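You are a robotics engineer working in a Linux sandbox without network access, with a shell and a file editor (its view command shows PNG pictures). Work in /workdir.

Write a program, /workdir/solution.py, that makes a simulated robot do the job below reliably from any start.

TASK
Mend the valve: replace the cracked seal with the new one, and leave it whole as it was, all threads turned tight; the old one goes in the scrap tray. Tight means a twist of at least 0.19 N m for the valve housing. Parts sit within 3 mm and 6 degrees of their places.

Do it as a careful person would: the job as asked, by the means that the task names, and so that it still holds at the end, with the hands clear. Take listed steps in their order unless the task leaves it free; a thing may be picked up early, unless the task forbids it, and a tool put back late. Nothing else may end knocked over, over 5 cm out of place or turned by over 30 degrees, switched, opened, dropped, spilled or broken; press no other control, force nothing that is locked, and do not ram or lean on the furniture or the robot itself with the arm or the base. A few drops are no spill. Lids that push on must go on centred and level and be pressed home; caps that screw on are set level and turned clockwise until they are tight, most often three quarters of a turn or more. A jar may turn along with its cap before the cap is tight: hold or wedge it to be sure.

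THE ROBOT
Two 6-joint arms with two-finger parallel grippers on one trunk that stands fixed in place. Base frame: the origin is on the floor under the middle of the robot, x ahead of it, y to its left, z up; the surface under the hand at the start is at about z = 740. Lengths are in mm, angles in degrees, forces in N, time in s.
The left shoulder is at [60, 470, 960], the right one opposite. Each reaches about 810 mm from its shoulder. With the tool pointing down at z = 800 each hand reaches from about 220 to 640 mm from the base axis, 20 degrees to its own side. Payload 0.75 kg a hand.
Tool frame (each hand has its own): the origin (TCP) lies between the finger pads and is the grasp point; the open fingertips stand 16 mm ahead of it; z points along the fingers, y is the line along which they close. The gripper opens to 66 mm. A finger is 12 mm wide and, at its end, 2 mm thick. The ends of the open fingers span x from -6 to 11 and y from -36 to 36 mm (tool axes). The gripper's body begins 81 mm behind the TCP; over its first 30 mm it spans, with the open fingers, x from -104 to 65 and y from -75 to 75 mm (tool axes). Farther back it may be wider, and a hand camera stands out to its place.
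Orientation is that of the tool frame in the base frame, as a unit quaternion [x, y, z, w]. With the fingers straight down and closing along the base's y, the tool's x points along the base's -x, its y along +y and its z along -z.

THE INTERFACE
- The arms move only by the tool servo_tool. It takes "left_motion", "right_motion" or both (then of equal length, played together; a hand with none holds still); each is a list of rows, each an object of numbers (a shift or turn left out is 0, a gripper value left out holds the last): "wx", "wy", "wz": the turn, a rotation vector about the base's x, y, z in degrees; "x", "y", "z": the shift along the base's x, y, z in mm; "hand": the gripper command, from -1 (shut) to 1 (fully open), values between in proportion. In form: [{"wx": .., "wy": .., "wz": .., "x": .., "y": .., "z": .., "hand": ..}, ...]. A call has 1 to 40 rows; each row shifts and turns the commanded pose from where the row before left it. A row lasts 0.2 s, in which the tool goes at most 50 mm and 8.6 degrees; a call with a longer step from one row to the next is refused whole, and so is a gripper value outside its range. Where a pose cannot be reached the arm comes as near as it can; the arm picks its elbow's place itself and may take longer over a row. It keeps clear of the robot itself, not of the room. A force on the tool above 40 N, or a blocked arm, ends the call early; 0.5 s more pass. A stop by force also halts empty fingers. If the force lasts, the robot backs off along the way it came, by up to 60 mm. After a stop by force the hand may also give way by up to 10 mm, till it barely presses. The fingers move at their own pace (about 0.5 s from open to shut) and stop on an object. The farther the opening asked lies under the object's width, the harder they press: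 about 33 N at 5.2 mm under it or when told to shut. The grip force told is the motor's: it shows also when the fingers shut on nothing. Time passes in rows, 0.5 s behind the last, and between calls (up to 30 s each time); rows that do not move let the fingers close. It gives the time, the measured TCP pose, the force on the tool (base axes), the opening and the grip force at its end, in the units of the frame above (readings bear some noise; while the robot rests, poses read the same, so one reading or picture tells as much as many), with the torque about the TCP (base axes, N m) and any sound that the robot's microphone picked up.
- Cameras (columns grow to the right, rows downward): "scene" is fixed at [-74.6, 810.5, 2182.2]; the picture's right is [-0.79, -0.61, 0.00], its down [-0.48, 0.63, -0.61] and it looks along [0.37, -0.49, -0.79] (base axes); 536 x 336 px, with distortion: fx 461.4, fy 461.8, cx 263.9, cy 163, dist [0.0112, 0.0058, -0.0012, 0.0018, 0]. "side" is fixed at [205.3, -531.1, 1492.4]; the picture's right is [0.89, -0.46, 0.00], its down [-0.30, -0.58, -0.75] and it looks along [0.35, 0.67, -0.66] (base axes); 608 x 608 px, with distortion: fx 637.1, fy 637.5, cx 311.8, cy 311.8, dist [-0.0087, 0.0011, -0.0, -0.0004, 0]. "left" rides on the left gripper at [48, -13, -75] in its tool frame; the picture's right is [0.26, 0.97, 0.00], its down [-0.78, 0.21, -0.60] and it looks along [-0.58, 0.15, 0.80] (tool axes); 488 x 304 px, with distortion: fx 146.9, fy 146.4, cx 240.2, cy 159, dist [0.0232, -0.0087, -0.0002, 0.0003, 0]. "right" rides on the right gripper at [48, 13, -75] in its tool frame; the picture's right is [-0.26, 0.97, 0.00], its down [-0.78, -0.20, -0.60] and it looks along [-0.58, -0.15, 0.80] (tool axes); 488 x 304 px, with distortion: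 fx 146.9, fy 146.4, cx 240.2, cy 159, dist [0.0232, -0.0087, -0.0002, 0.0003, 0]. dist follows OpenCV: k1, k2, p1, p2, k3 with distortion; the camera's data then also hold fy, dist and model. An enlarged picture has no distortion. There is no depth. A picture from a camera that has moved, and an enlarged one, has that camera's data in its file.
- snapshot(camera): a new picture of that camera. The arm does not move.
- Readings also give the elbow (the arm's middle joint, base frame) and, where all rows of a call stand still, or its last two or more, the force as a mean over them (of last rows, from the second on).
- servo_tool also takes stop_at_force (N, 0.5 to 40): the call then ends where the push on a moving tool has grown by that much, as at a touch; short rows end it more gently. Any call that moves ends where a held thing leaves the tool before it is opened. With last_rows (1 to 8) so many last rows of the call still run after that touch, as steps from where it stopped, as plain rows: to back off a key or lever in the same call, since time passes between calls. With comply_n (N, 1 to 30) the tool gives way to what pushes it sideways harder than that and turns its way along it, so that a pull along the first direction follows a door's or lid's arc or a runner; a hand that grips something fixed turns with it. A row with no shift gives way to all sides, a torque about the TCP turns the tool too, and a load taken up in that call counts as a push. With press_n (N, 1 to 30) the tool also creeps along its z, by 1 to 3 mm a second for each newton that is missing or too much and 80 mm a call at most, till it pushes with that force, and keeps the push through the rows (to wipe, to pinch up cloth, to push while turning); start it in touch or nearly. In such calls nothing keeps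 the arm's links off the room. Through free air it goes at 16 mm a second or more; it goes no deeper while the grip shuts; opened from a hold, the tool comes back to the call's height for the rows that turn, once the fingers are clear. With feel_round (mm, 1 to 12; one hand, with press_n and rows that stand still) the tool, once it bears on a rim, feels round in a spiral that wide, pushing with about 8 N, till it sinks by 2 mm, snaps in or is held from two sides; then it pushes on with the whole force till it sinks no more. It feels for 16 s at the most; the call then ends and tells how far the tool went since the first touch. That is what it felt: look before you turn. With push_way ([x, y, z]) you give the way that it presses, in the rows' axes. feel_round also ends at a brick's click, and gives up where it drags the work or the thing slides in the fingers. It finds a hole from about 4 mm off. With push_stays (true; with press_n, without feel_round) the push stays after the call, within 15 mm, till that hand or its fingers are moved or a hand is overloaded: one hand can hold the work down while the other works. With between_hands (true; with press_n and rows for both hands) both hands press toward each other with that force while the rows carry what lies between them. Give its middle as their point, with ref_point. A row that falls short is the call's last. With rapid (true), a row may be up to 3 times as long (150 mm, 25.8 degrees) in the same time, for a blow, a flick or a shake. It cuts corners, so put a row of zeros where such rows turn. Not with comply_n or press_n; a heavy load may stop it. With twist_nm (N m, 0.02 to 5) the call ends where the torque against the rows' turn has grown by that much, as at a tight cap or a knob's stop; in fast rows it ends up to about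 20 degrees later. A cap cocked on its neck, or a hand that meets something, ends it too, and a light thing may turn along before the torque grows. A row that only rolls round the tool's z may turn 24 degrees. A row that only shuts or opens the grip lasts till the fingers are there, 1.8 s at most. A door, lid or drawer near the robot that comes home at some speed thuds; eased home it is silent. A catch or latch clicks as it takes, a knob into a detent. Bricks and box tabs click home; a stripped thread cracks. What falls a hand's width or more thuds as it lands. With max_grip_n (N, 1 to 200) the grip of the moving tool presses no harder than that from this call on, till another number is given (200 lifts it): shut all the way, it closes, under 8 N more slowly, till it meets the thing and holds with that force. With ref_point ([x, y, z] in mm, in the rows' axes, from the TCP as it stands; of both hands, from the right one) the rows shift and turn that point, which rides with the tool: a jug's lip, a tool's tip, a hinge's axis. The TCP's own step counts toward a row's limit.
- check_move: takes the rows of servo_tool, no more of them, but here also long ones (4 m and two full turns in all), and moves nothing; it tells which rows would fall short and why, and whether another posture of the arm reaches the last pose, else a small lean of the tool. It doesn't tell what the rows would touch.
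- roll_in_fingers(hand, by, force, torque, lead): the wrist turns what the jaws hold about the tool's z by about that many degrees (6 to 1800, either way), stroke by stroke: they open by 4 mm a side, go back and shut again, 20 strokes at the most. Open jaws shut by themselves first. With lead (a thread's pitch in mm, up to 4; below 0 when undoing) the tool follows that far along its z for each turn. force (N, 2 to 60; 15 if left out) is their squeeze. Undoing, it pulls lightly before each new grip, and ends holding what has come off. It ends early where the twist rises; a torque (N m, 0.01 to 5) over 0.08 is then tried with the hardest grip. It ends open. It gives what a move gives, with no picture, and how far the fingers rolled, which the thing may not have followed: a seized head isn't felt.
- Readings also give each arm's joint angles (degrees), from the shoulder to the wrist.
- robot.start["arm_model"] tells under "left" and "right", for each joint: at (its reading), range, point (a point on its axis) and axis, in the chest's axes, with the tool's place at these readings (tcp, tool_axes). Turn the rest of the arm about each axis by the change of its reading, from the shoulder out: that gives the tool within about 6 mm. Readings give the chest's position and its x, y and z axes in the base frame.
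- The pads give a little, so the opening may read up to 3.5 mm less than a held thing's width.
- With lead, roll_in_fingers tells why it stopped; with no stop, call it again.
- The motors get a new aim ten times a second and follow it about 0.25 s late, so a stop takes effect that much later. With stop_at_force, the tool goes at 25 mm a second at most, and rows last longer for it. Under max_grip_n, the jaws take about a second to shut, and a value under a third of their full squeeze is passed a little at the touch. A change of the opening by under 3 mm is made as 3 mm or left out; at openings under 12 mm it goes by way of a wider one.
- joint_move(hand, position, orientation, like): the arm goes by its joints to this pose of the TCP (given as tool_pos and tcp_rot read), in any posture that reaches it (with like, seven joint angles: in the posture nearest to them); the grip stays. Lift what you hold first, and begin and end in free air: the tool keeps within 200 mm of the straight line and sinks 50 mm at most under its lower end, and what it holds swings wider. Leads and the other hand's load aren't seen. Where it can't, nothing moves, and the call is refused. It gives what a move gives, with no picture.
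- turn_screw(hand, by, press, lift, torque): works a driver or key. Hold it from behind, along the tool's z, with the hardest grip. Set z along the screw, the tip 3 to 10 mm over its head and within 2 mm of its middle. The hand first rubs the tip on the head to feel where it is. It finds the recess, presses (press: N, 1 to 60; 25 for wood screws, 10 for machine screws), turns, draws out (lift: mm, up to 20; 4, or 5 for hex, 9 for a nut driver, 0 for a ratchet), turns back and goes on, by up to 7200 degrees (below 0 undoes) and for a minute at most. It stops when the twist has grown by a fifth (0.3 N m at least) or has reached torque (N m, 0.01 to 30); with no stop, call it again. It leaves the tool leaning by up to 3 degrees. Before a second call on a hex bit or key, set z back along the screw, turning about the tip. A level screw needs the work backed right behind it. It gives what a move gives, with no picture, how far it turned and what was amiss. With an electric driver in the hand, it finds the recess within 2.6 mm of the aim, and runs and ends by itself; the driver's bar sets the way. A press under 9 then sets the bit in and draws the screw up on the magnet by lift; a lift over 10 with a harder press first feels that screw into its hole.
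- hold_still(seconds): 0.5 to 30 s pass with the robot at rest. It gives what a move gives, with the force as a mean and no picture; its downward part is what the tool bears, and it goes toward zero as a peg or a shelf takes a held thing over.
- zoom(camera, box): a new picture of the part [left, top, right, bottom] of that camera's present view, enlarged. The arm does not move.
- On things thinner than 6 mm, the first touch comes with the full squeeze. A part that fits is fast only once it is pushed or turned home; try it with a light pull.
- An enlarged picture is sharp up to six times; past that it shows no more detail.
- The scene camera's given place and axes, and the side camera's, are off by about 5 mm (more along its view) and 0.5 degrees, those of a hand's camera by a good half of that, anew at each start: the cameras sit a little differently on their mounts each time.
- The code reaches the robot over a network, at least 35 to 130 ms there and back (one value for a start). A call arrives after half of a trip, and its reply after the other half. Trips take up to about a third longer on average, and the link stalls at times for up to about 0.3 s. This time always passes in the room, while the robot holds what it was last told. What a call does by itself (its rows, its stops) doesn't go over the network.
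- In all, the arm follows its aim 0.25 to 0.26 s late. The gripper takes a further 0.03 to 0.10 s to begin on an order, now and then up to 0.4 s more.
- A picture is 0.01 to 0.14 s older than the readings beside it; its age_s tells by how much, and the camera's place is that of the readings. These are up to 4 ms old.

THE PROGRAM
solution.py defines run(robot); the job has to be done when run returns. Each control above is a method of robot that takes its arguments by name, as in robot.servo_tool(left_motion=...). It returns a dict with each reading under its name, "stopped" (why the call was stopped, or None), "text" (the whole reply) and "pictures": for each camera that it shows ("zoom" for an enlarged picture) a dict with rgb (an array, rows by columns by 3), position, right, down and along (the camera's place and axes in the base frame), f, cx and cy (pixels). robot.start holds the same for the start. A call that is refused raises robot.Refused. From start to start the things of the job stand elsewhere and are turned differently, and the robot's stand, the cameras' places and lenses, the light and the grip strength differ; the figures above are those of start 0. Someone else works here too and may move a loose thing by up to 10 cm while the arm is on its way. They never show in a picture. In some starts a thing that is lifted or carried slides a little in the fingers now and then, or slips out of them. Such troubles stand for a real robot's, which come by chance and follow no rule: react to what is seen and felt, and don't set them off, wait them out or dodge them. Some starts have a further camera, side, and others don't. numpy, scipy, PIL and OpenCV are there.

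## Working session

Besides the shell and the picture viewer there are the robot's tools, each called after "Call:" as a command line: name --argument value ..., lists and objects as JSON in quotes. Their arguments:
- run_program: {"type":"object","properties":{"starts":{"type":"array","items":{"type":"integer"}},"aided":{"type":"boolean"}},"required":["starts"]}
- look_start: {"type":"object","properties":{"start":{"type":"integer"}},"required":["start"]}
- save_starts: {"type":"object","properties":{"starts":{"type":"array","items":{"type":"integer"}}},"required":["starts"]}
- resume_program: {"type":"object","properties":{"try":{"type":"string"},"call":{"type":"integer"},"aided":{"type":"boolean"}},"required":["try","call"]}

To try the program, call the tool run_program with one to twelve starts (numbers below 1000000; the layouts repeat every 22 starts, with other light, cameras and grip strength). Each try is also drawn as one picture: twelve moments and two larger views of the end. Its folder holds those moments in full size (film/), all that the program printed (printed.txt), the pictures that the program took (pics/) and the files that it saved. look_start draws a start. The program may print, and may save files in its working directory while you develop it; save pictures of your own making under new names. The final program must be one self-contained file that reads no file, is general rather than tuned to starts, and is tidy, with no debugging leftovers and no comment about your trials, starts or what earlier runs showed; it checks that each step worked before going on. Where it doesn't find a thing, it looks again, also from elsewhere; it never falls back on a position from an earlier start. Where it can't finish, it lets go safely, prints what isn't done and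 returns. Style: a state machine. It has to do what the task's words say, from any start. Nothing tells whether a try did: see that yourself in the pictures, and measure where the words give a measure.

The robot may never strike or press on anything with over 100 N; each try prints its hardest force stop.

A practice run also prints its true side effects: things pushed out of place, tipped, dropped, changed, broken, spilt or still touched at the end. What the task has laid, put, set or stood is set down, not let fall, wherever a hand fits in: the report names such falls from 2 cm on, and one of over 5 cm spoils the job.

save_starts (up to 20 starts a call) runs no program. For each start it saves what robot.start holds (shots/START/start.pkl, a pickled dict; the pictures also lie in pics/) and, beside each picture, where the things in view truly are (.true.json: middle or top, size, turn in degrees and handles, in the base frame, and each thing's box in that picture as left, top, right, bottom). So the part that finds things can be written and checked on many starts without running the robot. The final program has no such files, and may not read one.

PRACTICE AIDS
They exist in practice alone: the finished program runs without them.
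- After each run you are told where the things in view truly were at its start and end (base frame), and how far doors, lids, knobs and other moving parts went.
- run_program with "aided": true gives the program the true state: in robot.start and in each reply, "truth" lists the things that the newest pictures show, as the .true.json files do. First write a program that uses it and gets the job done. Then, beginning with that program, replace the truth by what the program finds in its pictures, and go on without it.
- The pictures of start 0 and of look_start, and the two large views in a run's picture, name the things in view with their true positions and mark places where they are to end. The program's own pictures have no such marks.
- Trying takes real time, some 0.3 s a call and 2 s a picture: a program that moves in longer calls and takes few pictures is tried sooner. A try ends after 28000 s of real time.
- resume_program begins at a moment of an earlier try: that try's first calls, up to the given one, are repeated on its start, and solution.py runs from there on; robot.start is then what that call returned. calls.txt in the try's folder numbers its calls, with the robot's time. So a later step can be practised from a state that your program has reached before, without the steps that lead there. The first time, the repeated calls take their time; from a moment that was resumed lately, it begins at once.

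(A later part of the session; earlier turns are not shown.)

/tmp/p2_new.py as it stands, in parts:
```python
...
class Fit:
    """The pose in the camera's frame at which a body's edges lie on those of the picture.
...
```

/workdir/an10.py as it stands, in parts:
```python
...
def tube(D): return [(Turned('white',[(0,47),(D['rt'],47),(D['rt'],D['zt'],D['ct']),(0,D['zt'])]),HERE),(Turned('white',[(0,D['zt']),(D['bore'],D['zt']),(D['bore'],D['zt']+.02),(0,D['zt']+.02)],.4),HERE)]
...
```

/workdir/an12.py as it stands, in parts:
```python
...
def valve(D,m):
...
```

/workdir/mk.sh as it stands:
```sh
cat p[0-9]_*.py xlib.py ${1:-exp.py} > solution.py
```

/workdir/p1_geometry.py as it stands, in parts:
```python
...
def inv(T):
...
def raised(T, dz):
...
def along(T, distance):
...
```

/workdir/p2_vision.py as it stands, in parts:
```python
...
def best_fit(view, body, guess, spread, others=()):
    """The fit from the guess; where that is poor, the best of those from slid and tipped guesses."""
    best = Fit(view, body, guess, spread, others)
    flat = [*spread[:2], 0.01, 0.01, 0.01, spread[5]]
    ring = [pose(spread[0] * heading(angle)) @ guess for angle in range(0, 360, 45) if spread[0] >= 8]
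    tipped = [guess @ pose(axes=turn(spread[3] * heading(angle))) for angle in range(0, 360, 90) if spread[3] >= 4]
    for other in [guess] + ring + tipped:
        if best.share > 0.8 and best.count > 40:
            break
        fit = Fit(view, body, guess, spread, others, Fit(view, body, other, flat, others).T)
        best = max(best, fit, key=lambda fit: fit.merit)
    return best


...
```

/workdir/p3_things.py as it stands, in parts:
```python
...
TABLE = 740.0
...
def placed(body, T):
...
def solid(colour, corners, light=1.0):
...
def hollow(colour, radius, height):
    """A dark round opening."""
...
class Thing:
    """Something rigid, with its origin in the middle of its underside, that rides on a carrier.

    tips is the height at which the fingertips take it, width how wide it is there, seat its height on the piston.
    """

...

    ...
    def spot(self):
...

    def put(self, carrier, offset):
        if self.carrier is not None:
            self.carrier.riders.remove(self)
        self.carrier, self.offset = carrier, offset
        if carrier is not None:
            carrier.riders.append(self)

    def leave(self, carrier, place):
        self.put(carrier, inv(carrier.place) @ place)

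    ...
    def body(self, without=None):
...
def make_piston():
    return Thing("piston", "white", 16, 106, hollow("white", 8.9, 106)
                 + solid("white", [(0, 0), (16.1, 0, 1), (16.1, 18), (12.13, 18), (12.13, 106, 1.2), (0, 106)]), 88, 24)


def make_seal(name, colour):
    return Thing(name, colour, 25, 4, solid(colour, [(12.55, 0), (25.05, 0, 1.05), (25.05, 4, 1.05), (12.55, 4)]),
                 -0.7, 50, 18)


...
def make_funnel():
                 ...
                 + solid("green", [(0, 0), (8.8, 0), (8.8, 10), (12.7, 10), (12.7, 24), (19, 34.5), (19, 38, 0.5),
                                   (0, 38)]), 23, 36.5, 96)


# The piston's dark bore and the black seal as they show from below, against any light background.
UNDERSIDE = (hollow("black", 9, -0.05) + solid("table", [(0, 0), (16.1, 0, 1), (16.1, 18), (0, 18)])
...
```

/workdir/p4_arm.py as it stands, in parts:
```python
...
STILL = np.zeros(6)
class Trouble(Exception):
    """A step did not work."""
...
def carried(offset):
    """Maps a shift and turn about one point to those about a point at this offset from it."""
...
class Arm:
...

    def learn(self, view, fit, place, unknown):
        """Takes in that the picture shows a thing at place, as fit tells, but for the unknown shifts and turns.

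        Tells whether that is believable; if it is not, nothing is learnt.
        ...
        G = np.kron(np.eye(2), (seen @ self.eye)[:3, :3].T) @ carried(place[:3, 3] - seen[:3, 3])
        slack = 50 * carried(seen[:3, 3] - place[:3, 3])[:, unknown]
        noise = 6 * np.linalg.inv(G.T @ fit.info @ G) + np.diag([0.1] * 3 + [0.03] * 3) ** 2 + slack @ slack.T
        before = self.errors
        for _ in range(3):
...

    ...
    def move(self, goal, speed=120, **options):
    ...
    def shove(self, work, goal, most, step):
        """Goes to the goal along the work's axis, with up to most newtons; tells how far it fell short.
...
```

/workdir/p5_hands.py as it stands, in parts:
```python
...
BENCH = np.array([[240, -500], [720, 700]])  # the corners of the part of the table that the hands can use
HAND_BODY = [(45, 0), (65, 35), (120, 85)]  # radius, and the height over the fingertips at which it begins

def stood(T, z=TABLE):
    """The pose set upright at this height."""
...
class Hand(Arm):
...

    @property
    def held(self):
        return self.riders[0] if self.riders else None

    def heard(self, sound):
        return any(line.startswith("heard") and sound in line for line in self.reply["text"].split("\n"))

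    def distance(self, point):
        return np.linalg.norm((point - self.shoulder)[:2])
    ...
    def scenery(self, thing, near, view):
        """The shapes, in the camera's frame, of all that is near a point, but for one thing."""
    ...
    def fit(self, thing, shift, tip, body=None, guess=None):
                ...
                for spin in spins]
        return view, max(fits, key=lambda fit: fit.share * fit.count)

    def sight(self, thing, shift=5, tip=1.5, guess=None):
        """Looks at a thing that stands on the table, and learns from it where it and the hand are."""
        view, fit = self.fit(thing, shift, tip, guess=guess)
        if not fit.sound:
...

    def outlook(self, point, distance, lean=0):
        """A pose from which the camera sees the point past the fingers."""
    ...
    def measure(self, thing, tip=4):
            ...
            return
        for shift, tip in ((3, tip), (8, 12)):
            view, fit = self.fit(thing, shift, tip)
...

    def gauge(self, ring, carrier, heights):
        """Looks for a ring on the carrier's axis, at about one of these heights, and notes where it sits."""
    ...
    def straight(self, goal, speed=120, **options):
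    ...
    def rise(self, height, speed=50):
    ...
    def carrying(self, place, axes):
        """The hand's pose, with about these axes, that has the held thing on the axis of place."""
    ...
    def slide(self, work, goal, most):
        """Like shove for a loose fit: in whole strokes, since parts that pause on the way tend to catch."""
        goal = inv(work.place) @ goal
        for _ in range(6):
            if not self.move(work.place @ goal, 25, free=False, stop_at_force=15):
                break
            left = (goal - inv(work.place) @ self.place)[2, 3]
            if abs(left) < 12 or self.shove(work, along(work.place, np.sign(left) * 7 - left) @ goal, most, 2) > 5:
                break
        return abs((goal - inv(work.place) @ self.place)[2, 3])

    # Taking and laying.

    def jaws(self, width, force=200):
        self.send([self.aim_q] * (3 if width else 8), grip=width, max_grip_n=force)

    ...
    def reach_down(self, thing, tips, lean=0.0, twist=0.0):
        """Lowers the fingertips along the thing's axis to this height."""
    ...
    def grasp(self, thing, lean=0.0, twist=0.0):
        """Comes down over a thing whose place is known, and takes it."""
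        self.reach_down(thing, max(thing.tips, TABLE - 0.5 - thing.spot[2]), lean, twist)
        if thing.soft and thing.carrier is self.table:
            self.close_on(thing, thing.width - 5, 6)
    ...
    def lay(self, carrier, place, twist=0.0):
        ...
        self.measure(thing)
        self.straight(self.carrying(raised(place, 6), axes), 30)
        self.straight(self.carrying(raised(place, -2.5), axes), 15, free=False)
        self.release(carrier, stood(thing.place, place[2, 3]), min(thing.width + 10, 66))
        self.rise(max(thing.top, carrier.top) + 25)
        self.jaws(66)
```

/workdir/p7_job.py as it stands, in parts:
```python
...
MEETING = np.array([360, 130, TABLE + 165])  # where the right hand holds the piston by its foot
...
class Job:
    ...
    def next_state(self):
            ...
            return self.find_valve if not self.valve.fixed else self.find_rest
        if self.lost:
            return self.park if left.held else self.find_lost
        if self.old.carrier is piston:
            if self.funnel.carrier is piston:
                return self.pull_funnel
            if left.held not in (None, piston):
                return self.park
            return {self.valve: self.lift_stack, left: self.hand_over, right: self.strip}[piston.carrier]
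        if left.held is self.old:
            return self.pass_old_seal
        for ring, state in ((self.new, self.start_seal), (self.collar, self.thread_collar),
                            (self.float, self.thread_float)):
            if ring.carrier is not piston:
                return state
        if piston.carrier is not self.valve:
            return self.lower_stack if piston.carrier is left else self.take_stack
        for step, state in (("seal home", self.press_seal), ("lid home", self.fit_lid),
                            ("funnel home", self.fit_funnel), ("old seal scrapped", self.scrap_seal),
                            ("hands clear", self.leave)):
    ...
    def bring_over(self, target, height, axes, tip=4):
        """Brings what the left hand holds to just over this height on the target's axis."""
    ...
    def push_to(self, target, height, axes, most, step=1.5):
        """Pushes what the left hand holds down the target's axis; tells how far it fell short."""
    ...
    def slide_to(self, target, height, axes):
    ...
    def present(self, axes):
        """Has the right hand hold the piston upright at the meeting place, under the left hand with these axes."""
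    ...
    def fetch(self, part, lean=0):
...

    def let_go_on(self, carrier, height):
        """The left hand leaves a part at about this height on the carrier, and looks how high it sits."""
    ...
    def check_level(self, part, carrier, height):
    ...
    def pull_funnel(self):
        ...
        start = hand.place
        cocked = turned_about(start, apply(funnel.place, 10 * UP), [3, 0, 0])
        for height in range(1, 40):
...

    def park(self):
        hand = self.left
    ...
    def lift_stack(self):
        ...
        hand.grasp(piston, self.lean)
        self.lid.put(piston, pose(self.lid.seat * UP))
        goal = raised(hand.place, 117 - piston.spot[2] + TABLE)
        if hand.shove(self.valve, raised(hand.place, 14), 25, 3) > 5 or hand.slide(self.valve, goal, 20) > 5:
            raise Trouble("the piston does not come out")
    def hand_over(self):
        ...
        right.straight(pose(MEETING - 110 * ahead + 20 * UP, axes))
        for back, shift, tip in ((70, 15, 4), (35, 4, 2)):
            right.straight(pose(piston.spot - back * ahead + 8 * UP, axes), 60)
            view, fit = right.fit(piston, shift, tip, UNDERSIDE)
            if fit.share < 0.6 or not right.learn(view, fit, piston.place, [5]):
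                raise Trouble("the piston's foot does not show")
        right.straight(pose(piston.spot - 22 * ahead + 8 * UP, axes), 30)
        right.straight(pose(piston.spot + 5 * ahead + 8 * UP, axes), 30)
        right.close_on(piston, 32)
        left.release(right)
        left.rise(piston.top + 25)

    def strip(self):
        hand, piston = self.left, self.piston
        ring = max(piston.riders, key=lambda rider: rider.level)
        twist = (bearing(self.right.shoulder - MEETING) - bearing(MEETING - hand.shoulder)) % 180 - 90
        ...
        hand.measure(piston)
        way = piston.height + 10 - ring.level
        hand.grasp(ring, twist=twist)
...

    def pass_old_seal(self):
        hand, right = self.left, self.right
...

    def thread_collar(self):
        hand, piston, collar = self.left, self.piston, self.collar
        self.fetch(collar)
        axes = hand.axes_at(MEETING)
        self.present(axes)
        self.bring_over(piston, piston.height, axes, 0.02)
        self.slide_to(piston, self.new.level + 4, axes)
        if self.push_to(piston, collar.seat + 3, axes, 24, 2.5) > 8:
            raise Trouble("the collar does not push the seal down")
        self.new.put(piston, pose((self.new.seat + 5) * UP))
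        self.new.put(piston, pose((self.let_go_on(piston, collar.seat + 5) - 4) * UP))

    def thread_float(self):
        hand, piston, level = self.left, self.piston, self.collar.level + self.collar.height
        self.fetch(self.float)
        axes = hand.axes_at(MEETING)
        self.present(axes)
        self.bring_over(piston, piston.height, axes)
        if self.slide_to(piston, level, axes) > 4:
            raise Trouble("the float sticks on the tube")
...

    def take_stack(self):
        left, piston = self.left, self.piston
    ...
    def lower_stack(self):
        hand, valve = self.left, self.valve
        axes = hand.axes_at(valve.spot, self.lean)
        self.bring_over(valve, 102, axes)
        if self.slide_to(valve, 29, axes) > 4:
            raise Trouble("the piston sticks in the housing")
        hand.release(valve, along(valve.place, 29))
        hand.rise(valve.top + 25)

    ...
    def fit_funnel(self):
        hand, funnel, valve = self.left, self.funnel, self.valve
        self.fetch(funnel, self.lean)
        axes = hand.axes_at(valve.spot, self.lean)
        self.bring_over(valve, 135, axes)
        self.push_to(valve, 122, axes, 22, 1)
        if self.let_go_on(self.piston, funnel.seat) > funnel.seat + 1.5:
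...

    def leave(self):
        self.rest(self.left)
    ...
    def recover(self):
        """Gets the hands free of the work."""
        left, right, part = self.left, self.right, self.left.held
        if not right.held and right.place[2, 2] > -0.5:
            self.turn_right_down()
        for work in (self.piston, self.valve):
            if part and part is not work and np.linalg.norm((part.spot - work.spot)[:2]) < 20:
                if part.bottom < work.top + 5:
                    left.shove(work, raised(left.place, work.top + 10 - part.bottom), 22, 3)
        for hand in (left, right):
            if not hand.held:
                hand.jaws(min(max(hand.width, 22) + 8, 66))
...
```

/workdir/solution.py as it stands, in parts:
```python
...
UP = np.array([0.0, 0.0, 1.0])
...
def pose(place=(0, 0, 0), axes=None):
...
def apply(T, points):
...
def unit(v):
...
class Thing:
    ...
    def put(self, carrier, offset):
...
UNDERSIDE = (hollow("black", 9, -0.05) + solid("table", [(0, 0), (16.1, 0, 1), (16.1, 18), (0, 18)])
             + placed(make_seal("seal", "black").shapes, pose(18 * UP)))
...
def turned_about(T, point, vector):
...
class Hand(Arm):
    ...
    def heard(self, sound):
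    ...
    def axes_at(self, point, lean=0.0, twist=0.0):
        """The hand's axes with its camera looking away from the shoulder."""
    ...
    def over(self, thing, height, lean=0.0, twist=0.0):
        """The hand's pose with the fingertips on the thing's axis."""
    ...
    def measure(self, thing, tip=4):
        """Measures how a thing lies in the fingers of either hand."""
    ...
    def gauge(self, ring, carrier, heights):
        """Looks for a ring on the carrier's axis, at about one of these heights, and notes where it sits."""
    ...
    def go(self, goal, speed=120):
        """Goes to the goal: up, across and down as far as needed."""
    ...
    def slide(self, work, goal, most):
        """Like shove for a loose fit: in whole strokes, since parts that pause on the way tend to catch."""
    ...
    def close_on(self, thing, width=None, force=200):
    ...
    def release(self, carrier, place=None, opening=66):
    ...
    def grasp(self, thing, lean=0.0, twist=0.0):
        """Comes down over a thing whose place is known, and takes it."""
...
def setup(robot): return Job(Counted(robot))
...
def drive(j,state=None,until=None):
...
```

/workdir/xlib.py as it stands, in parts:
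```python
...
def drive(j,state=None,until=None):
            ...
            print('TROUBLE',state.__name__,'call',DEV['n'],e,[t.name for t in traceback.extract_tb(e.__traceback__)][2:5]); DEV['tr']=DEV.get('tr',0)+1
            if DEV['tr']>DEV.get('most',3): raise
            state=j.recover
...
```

```bash
cd /workdir && python3 - <<'E'
def sub(s,a,b,n=1):
    assert s.count(a)>=1,a
    return s.replace(a,b) if n==0 else s.replace(a,b,n)
# things
s=open('p3_things.py').read()
s=sub(s,'''    tips is the height at which the fingertips take it, width how wide it is there, seat its height on the piston.
''','''    tips is the height at which the fingertips take it, width how wide it is there, seat its height on the piston.
''')
s=sub(s,'''    @property
    def top(self):''','''    @property
    def shadow(self):
        """The dark table seen through its bore."""
        deep = self.name in ("lid", "float", "collar")
        return solid(self.colour, [(0, 0), (12.8, 0), (12.8, 0.02), (0, 0.02)], 0.5) if deep else []

    @property
    def top(self):''')
s=sub(s,"(12.13, 106, 1.2), (0, 106)]), 88, 24)","(12.13, 106, 1.2), (0, 106)]), 89, 24)")
s=sub(s,"-0.7, 50, 18)","-4, 50, 18)")
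s=sub(s,"23, 36.5, 96)","23, 34.5, 96)")
open('p3_things.py','w').write(s)
# arm
s=open('p4_arm.py').read()
s=sub(s,'''    def learn(self, view, fit, place, unknown):
        """Takes in that the picture shows a thing at place, as fit tells, but for the unknown shifts and turns.
''','''    def learn(self, view, fit, place, play=STILL):
        """Takes in that the picture shows a thing at place, give or take the shifts and turns of play.
''')
s=sub(s,'''        slack = 50 * carried(seen[:3, 3] - place[:3, 3])[:, unknown]
        noise = 6 * np.linalg.inv(G.T @ fit.info @ G) + np.diag([0.1] * 3 + [0.03] * 3) ** 2 + slack @ slack.T
''','''        slack = carried(seen[:3, 3] - place[:3, 3]) * play
        noise = ((6 + 600 * (1 - fit.share) ** 2) * np.linalg.inv(G.T @ fit.info @ G)
                 + np.diag([0.1] * 3 + [0.03] * 3) ** 2 + slack @ slack.T)
''')
open('p4_arm.py','w').write(s)
# hands
s=open('p5_hands.py').read()
s=sub(s,'''HAND_BODY =''','''PALM = 88.7  # behind the fingertips
HAND_BODY =''')
s=sub(s,"return view, max(fits, key=lambda fit: fit.share * fit.count)","return view, max(fits, key=lambda fit: fit.merit)")
a=s.index("        view, fit = self.fit(thing, shift, tip, guess=guess)"); b=s.index("    def outlook")
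s=s[:a]+'''        body, floor = thing.body() + thing.shadow, (thing.place if guess is None else guess)[2, 3]
        view, fit = self.fit(thing, shift, tip, body, guess)
        if not fit.sound or thing.fixed:
            return fit.sound and self.learn(view, fit, thing.place)
        if thing.name == "valve" or not thing.riders:
            self.learn(view, fit, stood(view.camera @ fit.T, floor), [50, 50, 0, 0, 0, 50])
        place, spin = stood(view.camera @ fit.T, floor), 0.01 if thing.round else 2
        fit = Fit(view, body, inv(view.camera) @ place, [3, 3, 0.04, 0.02, 0.02, spin], self.scenery(thing, place[:3, 3], view))
        if fit.sound:
            thing.leave(thing.carrier if guess is None else self.table, stood(view.camera @ fit.T, floor))
        return fit.sound

'''+s[b:]
a=s.index("        for shift, tip in ((3, tip), (8, 12)):"); b=s.index("    def gauge")
s=s[:a]+'''        view, fit = self.fit(thing, 3, tip)
        if fit.share < 0.6:
            view, fit = max((view, fit), self.fit(thing, 8, 12), key=lambda seen: seen[1].share * seen[1].sound)
        if not fit.sound:
            raise Trouble(f"the {thing.name} is not in the hand as it should be")
        thing.leave(thing.carrier, view.camera @ fit.T)

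'''+s[b:]
s=sub(s,"key=lambda fit: fit.share * fit.count)","key=lambda fit: fit.merit)")
a=s.index("        goal = inv(work.place) @ goal\n        for _ in range(6)"); b=s.index("    # Taking and laying")
s=s[:a]+'''        goal = inv(work.place) @ goal

        def left():
            return (goal - inv(work.place) @ self.place)[2, 3]

        for _ in range(6):
            self.move(work.place @ goal, 25, free=False, stop_at_force=24)
            step = np.clip(left(), -7, 7)
            if abs(step) < 3 or self.shove(work, along(work.place, step - left()) @ goal, most, 2) > 5 or abs(left()) < 3:
                break
        return abs(left())

'''+s[b:]
s=sub(s,'''        self.reach_down(thing, max(thing.tips, TABLE - 0.5 - thing.spot[2]), lean, twist)
''','''        lowest = max(TABLE - 0.5, thing.carrier.spot[2] + thing.carrier.height - PALM)
        if thing.name == "piston":
            self.jaws(thing.width + 16)
        self.reach_down(thing, max(thing.tips, lowest - thing.spot[2]), lean, twist)
''')
s=sub(s,'''        self.straight(self.carrying(raised(place, 6), axes), 30)
        self.straight(self.carrying(raised(place, -2.5), axes), 15, free=False)
''','''        goal = self.carrying(place, axes)
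        goal = raised(goal, max(place[2, 3] - goal[2, 3], 0))
        self.straight(raised(goal, 6), 30)
        self.straight(raised(goal, -2.5), 15, free=False)
''')
s=sub(s,"self.rise(max(thing.top, carrier.top) + 25)","self.rise(max(thing.top, carrier.spot[2] + carrier.height) + 25)")
open('p5_hands.py','w').write(s)
E
grep -n "carrier.top" p5_hands.py; python3 - <<'E'
import pickle
s=pickle.load(open('/workdir/shots/0/start.pkl','rb'))
print(s['arm_model']['left']['range'], s['arm_model']['right']['range'])
print(s['arm_model']['left']['point'],s['arm_model']['left']['axis'])
E
```

```text
[[-175.0, 175.0], [-104.0, 70.0], [0.0, 0.0], [2.0, 178.0], [-175.0, 175.0], [-105.0, 126.0], [-175.0, 175.0]] [[-175.0, 175.0], [-104.0, 70.0], [0.0, 0.0], [2.0, 178.0], [-175.0, 175.0], [-105.0, 126.0], [-175.0, 175.0]]
[[60.0, 470.0, -48.0], [60.0, 470.0, 0.0], [60.0, 470.0, 0.0], [121.2, 443.0, 298.4], [302.2, 363.0, 327.4], [392.7, 323.0, 341.9], [391.7, 323.6, 237.1]] [[0.0, 0.0, -1.0], [0.4041, 0.9147, 0.0], [0.0, 0.0, 0.0], [0.4041, 0.9147, 0.0], [-0.9051, 0.3998, -0.1448], [0.4039, 0.9148, 0.0014], [0.0097, -0.0059, 0.9999]]
```

```bash
cd /workdir && python3 - <<'E'
def sub(s,a,b,n=1):
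    assert s.count(a)>=1,a
    return s.replace(a,b) if n==0 else s.replace(a,b,n)
def between(s,a,b,new):
    i=s.index(a); j=s.index(b,i); return s[:i]+new+s[j:]
s=open('p7_job.py').read()
s=between(s,"        if self.lost:\n","        if piston.carrier is not self.valve:",'''        if self.lost:
            return self.park if left.held not in (None, piston) else self.find_lost
        if self.funnel.carrier is piston and self.old.carrier is piston:
            return self.pull_funnel
        if left.held is self.old:
            return self.pass_old_seal
        rings = sorted((ring for ring in piston.riders if ring is not self.funnel), key=lambda ring: ring.level)
        for i, (ring, state, highest) in enumerate(((self.new, self.start_seal, piston.height),
                                                    (self.collar, self.thread_collar, self.collar.seat + 10),
                                                    (self.float, self.thread_float, self.float.seat + 14))):
            if rings[i:i + 1] == [ring] and ring.level < highest:
                continue
            if rings[i:i + 1] not in ([], [ring]):
                ring, state = None, self.strip
            if left.held not in (None, piston, ring):
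                return self.park
            return {right: state, left: self.hand_over}.get(piston.carrier, self.lift_stack)
''')
s=between(s,"        cocked = turned_about(start","    def park(self):",'''        for angle in (3, -3, 5, -5, 7, -7, 9, -9, 11, -11):
            hand.move(raised(turned_about(start, apply(funnel.place, 10 * UP), angle * unit(start[:3, 0] * [1, 1, 0])), 3),
                      30, free=False)
            if hand.heard("pop"):
                break
        hand.move(raised(start, 28), 30, free=False)
        if not hand.gauge(self.lid, self.valve, [96, 116]) or self.lid.level > 103:
            self.lid.put(self.valve, pose(96 * UP))
            hand.move(start, 20, free=False, stop_at_force=24)
            hand.release(self.piston, along(self.piston.place, funnel.seat))
            raise Trouble("the lid comes off with the funnel")
        hand.measure(funnel)

''')
s=sub(s,"raised(hand.place, 14), 25, 3)","raised(hand.place, 14), 35, 3)")
s=sub(s,"        self.lid.put(piston, pose(self.lid.seat * UP))\n","        if self.lid.carrier is self.valve:\n            self.lid.put(piston, pose(self.lid.seat * UP))\n")
s=between(s,"        for back, shift, tip in ((70, 15, 4)","        right.close_on(piston, 32)",'''        for back, shift, tip in ((70, 15, 4), (35, 4, 2)):
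            right.straight(pose(piston.spot - back * ahead + 7 * UP, axes), 60)
            view, fit = right.fit(piston, shift, tip, UNDERSIDE)
            if fit.share < 0.6:
                raise Trouble("the piston's foot does not show")
            right.learn(view, fit, piston.place, [1, 1, 1, 1, 1, 50])
            piston.leave(left, view.camera @ fit.T)
        for back in (22, -5):
            right.straight(pose(piston.spot - back * ahead + 6.5 * UP, axes), 30)
''')
s=between(s,"        way = piston.height + 10 - ring.level","    def pass_old_seal",'''        # At its seat the seal can be held only by the very fingertips, so it is taken anew a little higher.
        level = ring.level + 9 if ring.soft and ring.level < ring.seat + 4 else piston.height + 10
        axis, way = piston.place[:3, 2], level - ring.level
        hand.grasp(ring, twist=twist)
        hand.straight(turned_about(hand.place, ring.spot, -11 * axis), 30, free=False)
        goal = pose(axis * way) @ hand.place
        if (hand.shove(piston, goal, 32, 4) if ring.soft else hand.slide(piston, goal, 20)) > 5:
            raise Trouble(f"the {ring.name} sticks on the tube")
        if level < piston.height:
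            self.let_go_on(piston, level)
        else:
            hand.measure(ring)

''')
s=between(s,"    def thread_collar(self):","    def take_stack(self):",'''    def thread_collar(self):
        piston, collar = self.piston, self.collar
        axes = self.left.axes_at(MEETING)
        self.put_on_tube(collar, axes)
        self.slide_to(piston, self.new.level + 4, axes)
        short = self.push_to(piston, collar.seat + 3, axes, 28, 2.5)
        self.new.put(piston, pose(min(self.new.level, collar.seat - 1 + short) * UP))
        level = self.let_go_on(piston, collar.seat + 3 + short)
        self.new.put(piston, pose((level - 4) * UP))
        if level > collar.seat + 10:
            raise Trouble("the collar does not push the seal down")

    def thread_float(self):
        level, axes = self.collar.level + self.collar.height, self.left.axes_at(MEETING)
        self.put_on_tube(self.float, axes)
        if self.let_go_on(self.piston, level + self.slide_to(self.piston, level, axes)) > level + 4:
            raise Trouble("the float sticks on the tube")

''')
s=sub(s,'''    def let_go_on(self''','''    def put_on_tube(self, part, axes):
        """Has the left hand hold a part just over the tube, or on it if it is there already."""
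        hand, piston = self.left, self.piston
        in_valve = piston.carrier is self.valve
        lean = self.lean if in_valve else 0
        if part.carrier in (piston, self.valve):
            hand.go(hand.over(piston, piston.height + 55, lean))
            self.check_level(part, part.carrier, part.level)
            hand.grasp(part, lean)
        elif in_valve:
            self.fetch(part, lean)
            self.bring_over(self.valve, 135, axes)
        else:
            self.fetch(part)
            self.present(axes)
            self.bring_over(piston, piston.height, axes, 0.02 if part is self.collar else 4)

    def let_go_on(self''')
s=sub(s,'''        hand, valve = self.left, self.valve
        self.fetch(self.lid, self.lean)
        axes = hand.axes_at(valve.spot, self.lean)
        self.bring_over(valve, 135, axes)
        self.slide_to(valve, 104, axes)
        self.push_to(valve, 93, axes, 22)
''','''        valve = self.valve
        axes = self.left.axes_at(valve.spot, self.lean)
        self.put_on_tube(self.lid, axes)
        if self.lid.spot[2] > TABLE + 108:
            self.slide_to(valve, 104, axes)
        self.push_to(valve, 93, axes, 22)
''')
s=sub(s,'''        hand, funnel, valve = self.left, self.funnel, self.valve
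        self.fetch(funnel, self.lean)
        axes = hand.axes_at(valve.spot, self.lean)
        self.bring_over(valve, 135, axes)
''','''        funnel, valve = self.funnel, self.valve
        axes = self.left.axes_at(valve.spot, self.lean)
        self.put_on_tube(funnel, axes)
''')
s=between(s,"        for work in (self.piston, self.valve):\n            if part and","        for hand in (left, right):\n            if not hand.held:",'''        work = self.piston if right.held is self.piston else self.valve
        if part and np.linalg.norm((part.spot - work.spot)[:2]) < 20 and part.bottom < work.top + 5:
            depth = work.top - part.bottom
            if part is not self.piston and depth > 14:
                self.let_go_on(work, (inv(work.place) @ part.place)[2, 3])
            elif left.shove(work, raised(left.place, depth + 10), 30, 3) > 8:
                raise Trouble(f"the {part.name} does not come free")
''')
open('p7_job.py','w').write(s)
E
cat > exp.py <<'E'
def test(robot):
    drive(setup(robot))
E
sh mk.sh && python3 -c "import ast;ast.parse(open('solution.py').read())" && python3 -m pyflakes solution.py 2>/dev/null | head; sed -n 25,60p p7_job.py
```

```text
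        for thing in (self.old, self.collar, self.float, self.funnel):
            thing.put(self.piston, pose(thing.seat * UP))
        self.new.put(self.stand, pose(20 * UP))
        self.done = set()

    def next_state(self):
        left, right, piston = self.left, self.right, self.piston
        if "arms known" not in self.done:
            return self.find_valve if not self.valve.fixed else self.find_rest
        if self.lost:
            return self.park if left.held not in (None, piston) else self.find_lost
        if self.funnel.carrier is piston and self.old.carrier is piston:
            return self.pull_funnel
        if left.held is self.old:
            return self.pass_old_seal
        rings = sorted((ring for ring in piston.riders if ring is not self.funnel), key=lambda ring: ring.level)
        for i, (ring, state, highest) in enumerate(((self.new, self.start_seal, piston.height),
                                                    (self.collar, self.thread_collar, self.collar.seat + 10),
                                                    (self.float, self.thread_float, self.float.seat + 14))):
            if rings[i:i + 1] == [ring] and ring.level < highest:
                continue
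            if rings[i:i + 1] not in ([], [ring]):
                ring, state = None, self.strip
            if left.held not in (None, piston, ring):
                return self.park
            return {right: state, left: self.hand_over}.get(piston.carrier, self.lift_stack)
        if piston.carrier is not self.valve:
            return self.lower_stack if piston.carrier is left else self.take_stack
        for step, state in (("seal home", self.press_seal), ("lid home", self.fit_lid),
                            ("funnel home", self.fit_funnel), ("old seal scrapped", self.scrap_seal),
                            ("hands clear", self.leave)):
            if step not in self.done:
                return state
        return None

    # Helpers.
```

```bash
cd /workdir && python3 - <<'E'
def sub(s,a,b,n=1):
    assert s.count(a)>=1,a
    return s.replace(a,b) if n==0 else s.replace(a,b,n)
def between(s,a,b,new):
    i=s.index(a); j=s.index(b,i); return s[:i]+new+s[j:]
s=open('p3_things.py').read()
s=between(s,"    def put(self, carrier, offset):","    def leave(self",'''    def put(self, carrier, offset):
        if carrier is not self.carrier:
            if self.carrier is not None:
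                self.carrier.riders.remove(self)
            if carrier is not None:
                carrier.riders.append(self)
        self.carrier, self.offset = carrier, offset

''')
s=s[:s.index("# The piston's dark bore")]+'''def underside(piston):
    """The piston's dark bore and its lowest ring as they show from below, against any light background."""
    foot = hollow("black", 9, -0.05) + solid("table", [(0, 0), (16.1, 0, 1), (16.1, 18), (0, 18)])
    return foot + [piece for ring in piston.riders[:1] for piece in placed(ring.shapes, ring.offset)]


'''
open('p3_things.py','w').write(s)
s=open('p7_job.py').read()
s=sub(s,"UNDERSIDE","underside(piston)")
s=sub(s,"rings = sorted((ring for ring in piston.riders if ring is not self.funnel), key=lambda ring: ring.level)","rings = piston.riders")
s=sub(s,"ring = max(piston.riders, key=lambda rider: rider.level)","ring = piston.riders[-1]")
s=sub(s,'''        self.new.put(piston, pose(min(self.new.level, collar.seat - 1 + short) * UP))
        level =''','''        self.track_seal()
        level =''')
s=sub(s,'''    def let_go_on(self''','''    def track_seal(self):
        """Notes how far the collar has pushed the new seal down the tube."""
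        seal, at = self.new, (inv(self.piston.place) @ self.collar.place)[:3, 3]
        if seal.carrier is self.piston and np.linalg.norm(at[:2]) < 8:
            seal.put(self.piston, pose(np.clip(at[2] - seal.height, seal.seat, seal.level) * UP))

    def let_go_on(self''')
s=sub(s,'''        left, right, part = self.left, self.right, self.left.held
''','''        left, right, part = self.left, self.right, self.left.held
        self.track_seal()
''')
open('p7_job.py','w').write(s)
s=open('xlib.py').read()
s=sub(s,"DEV.get('most',3)","DEV.get('most',5)")
open('xlib.py','w').write(s)
E
sh mk.sh && python3 -c "import ast;ast.parse(open('solution.py').read())"
```

```text
(no output)
```

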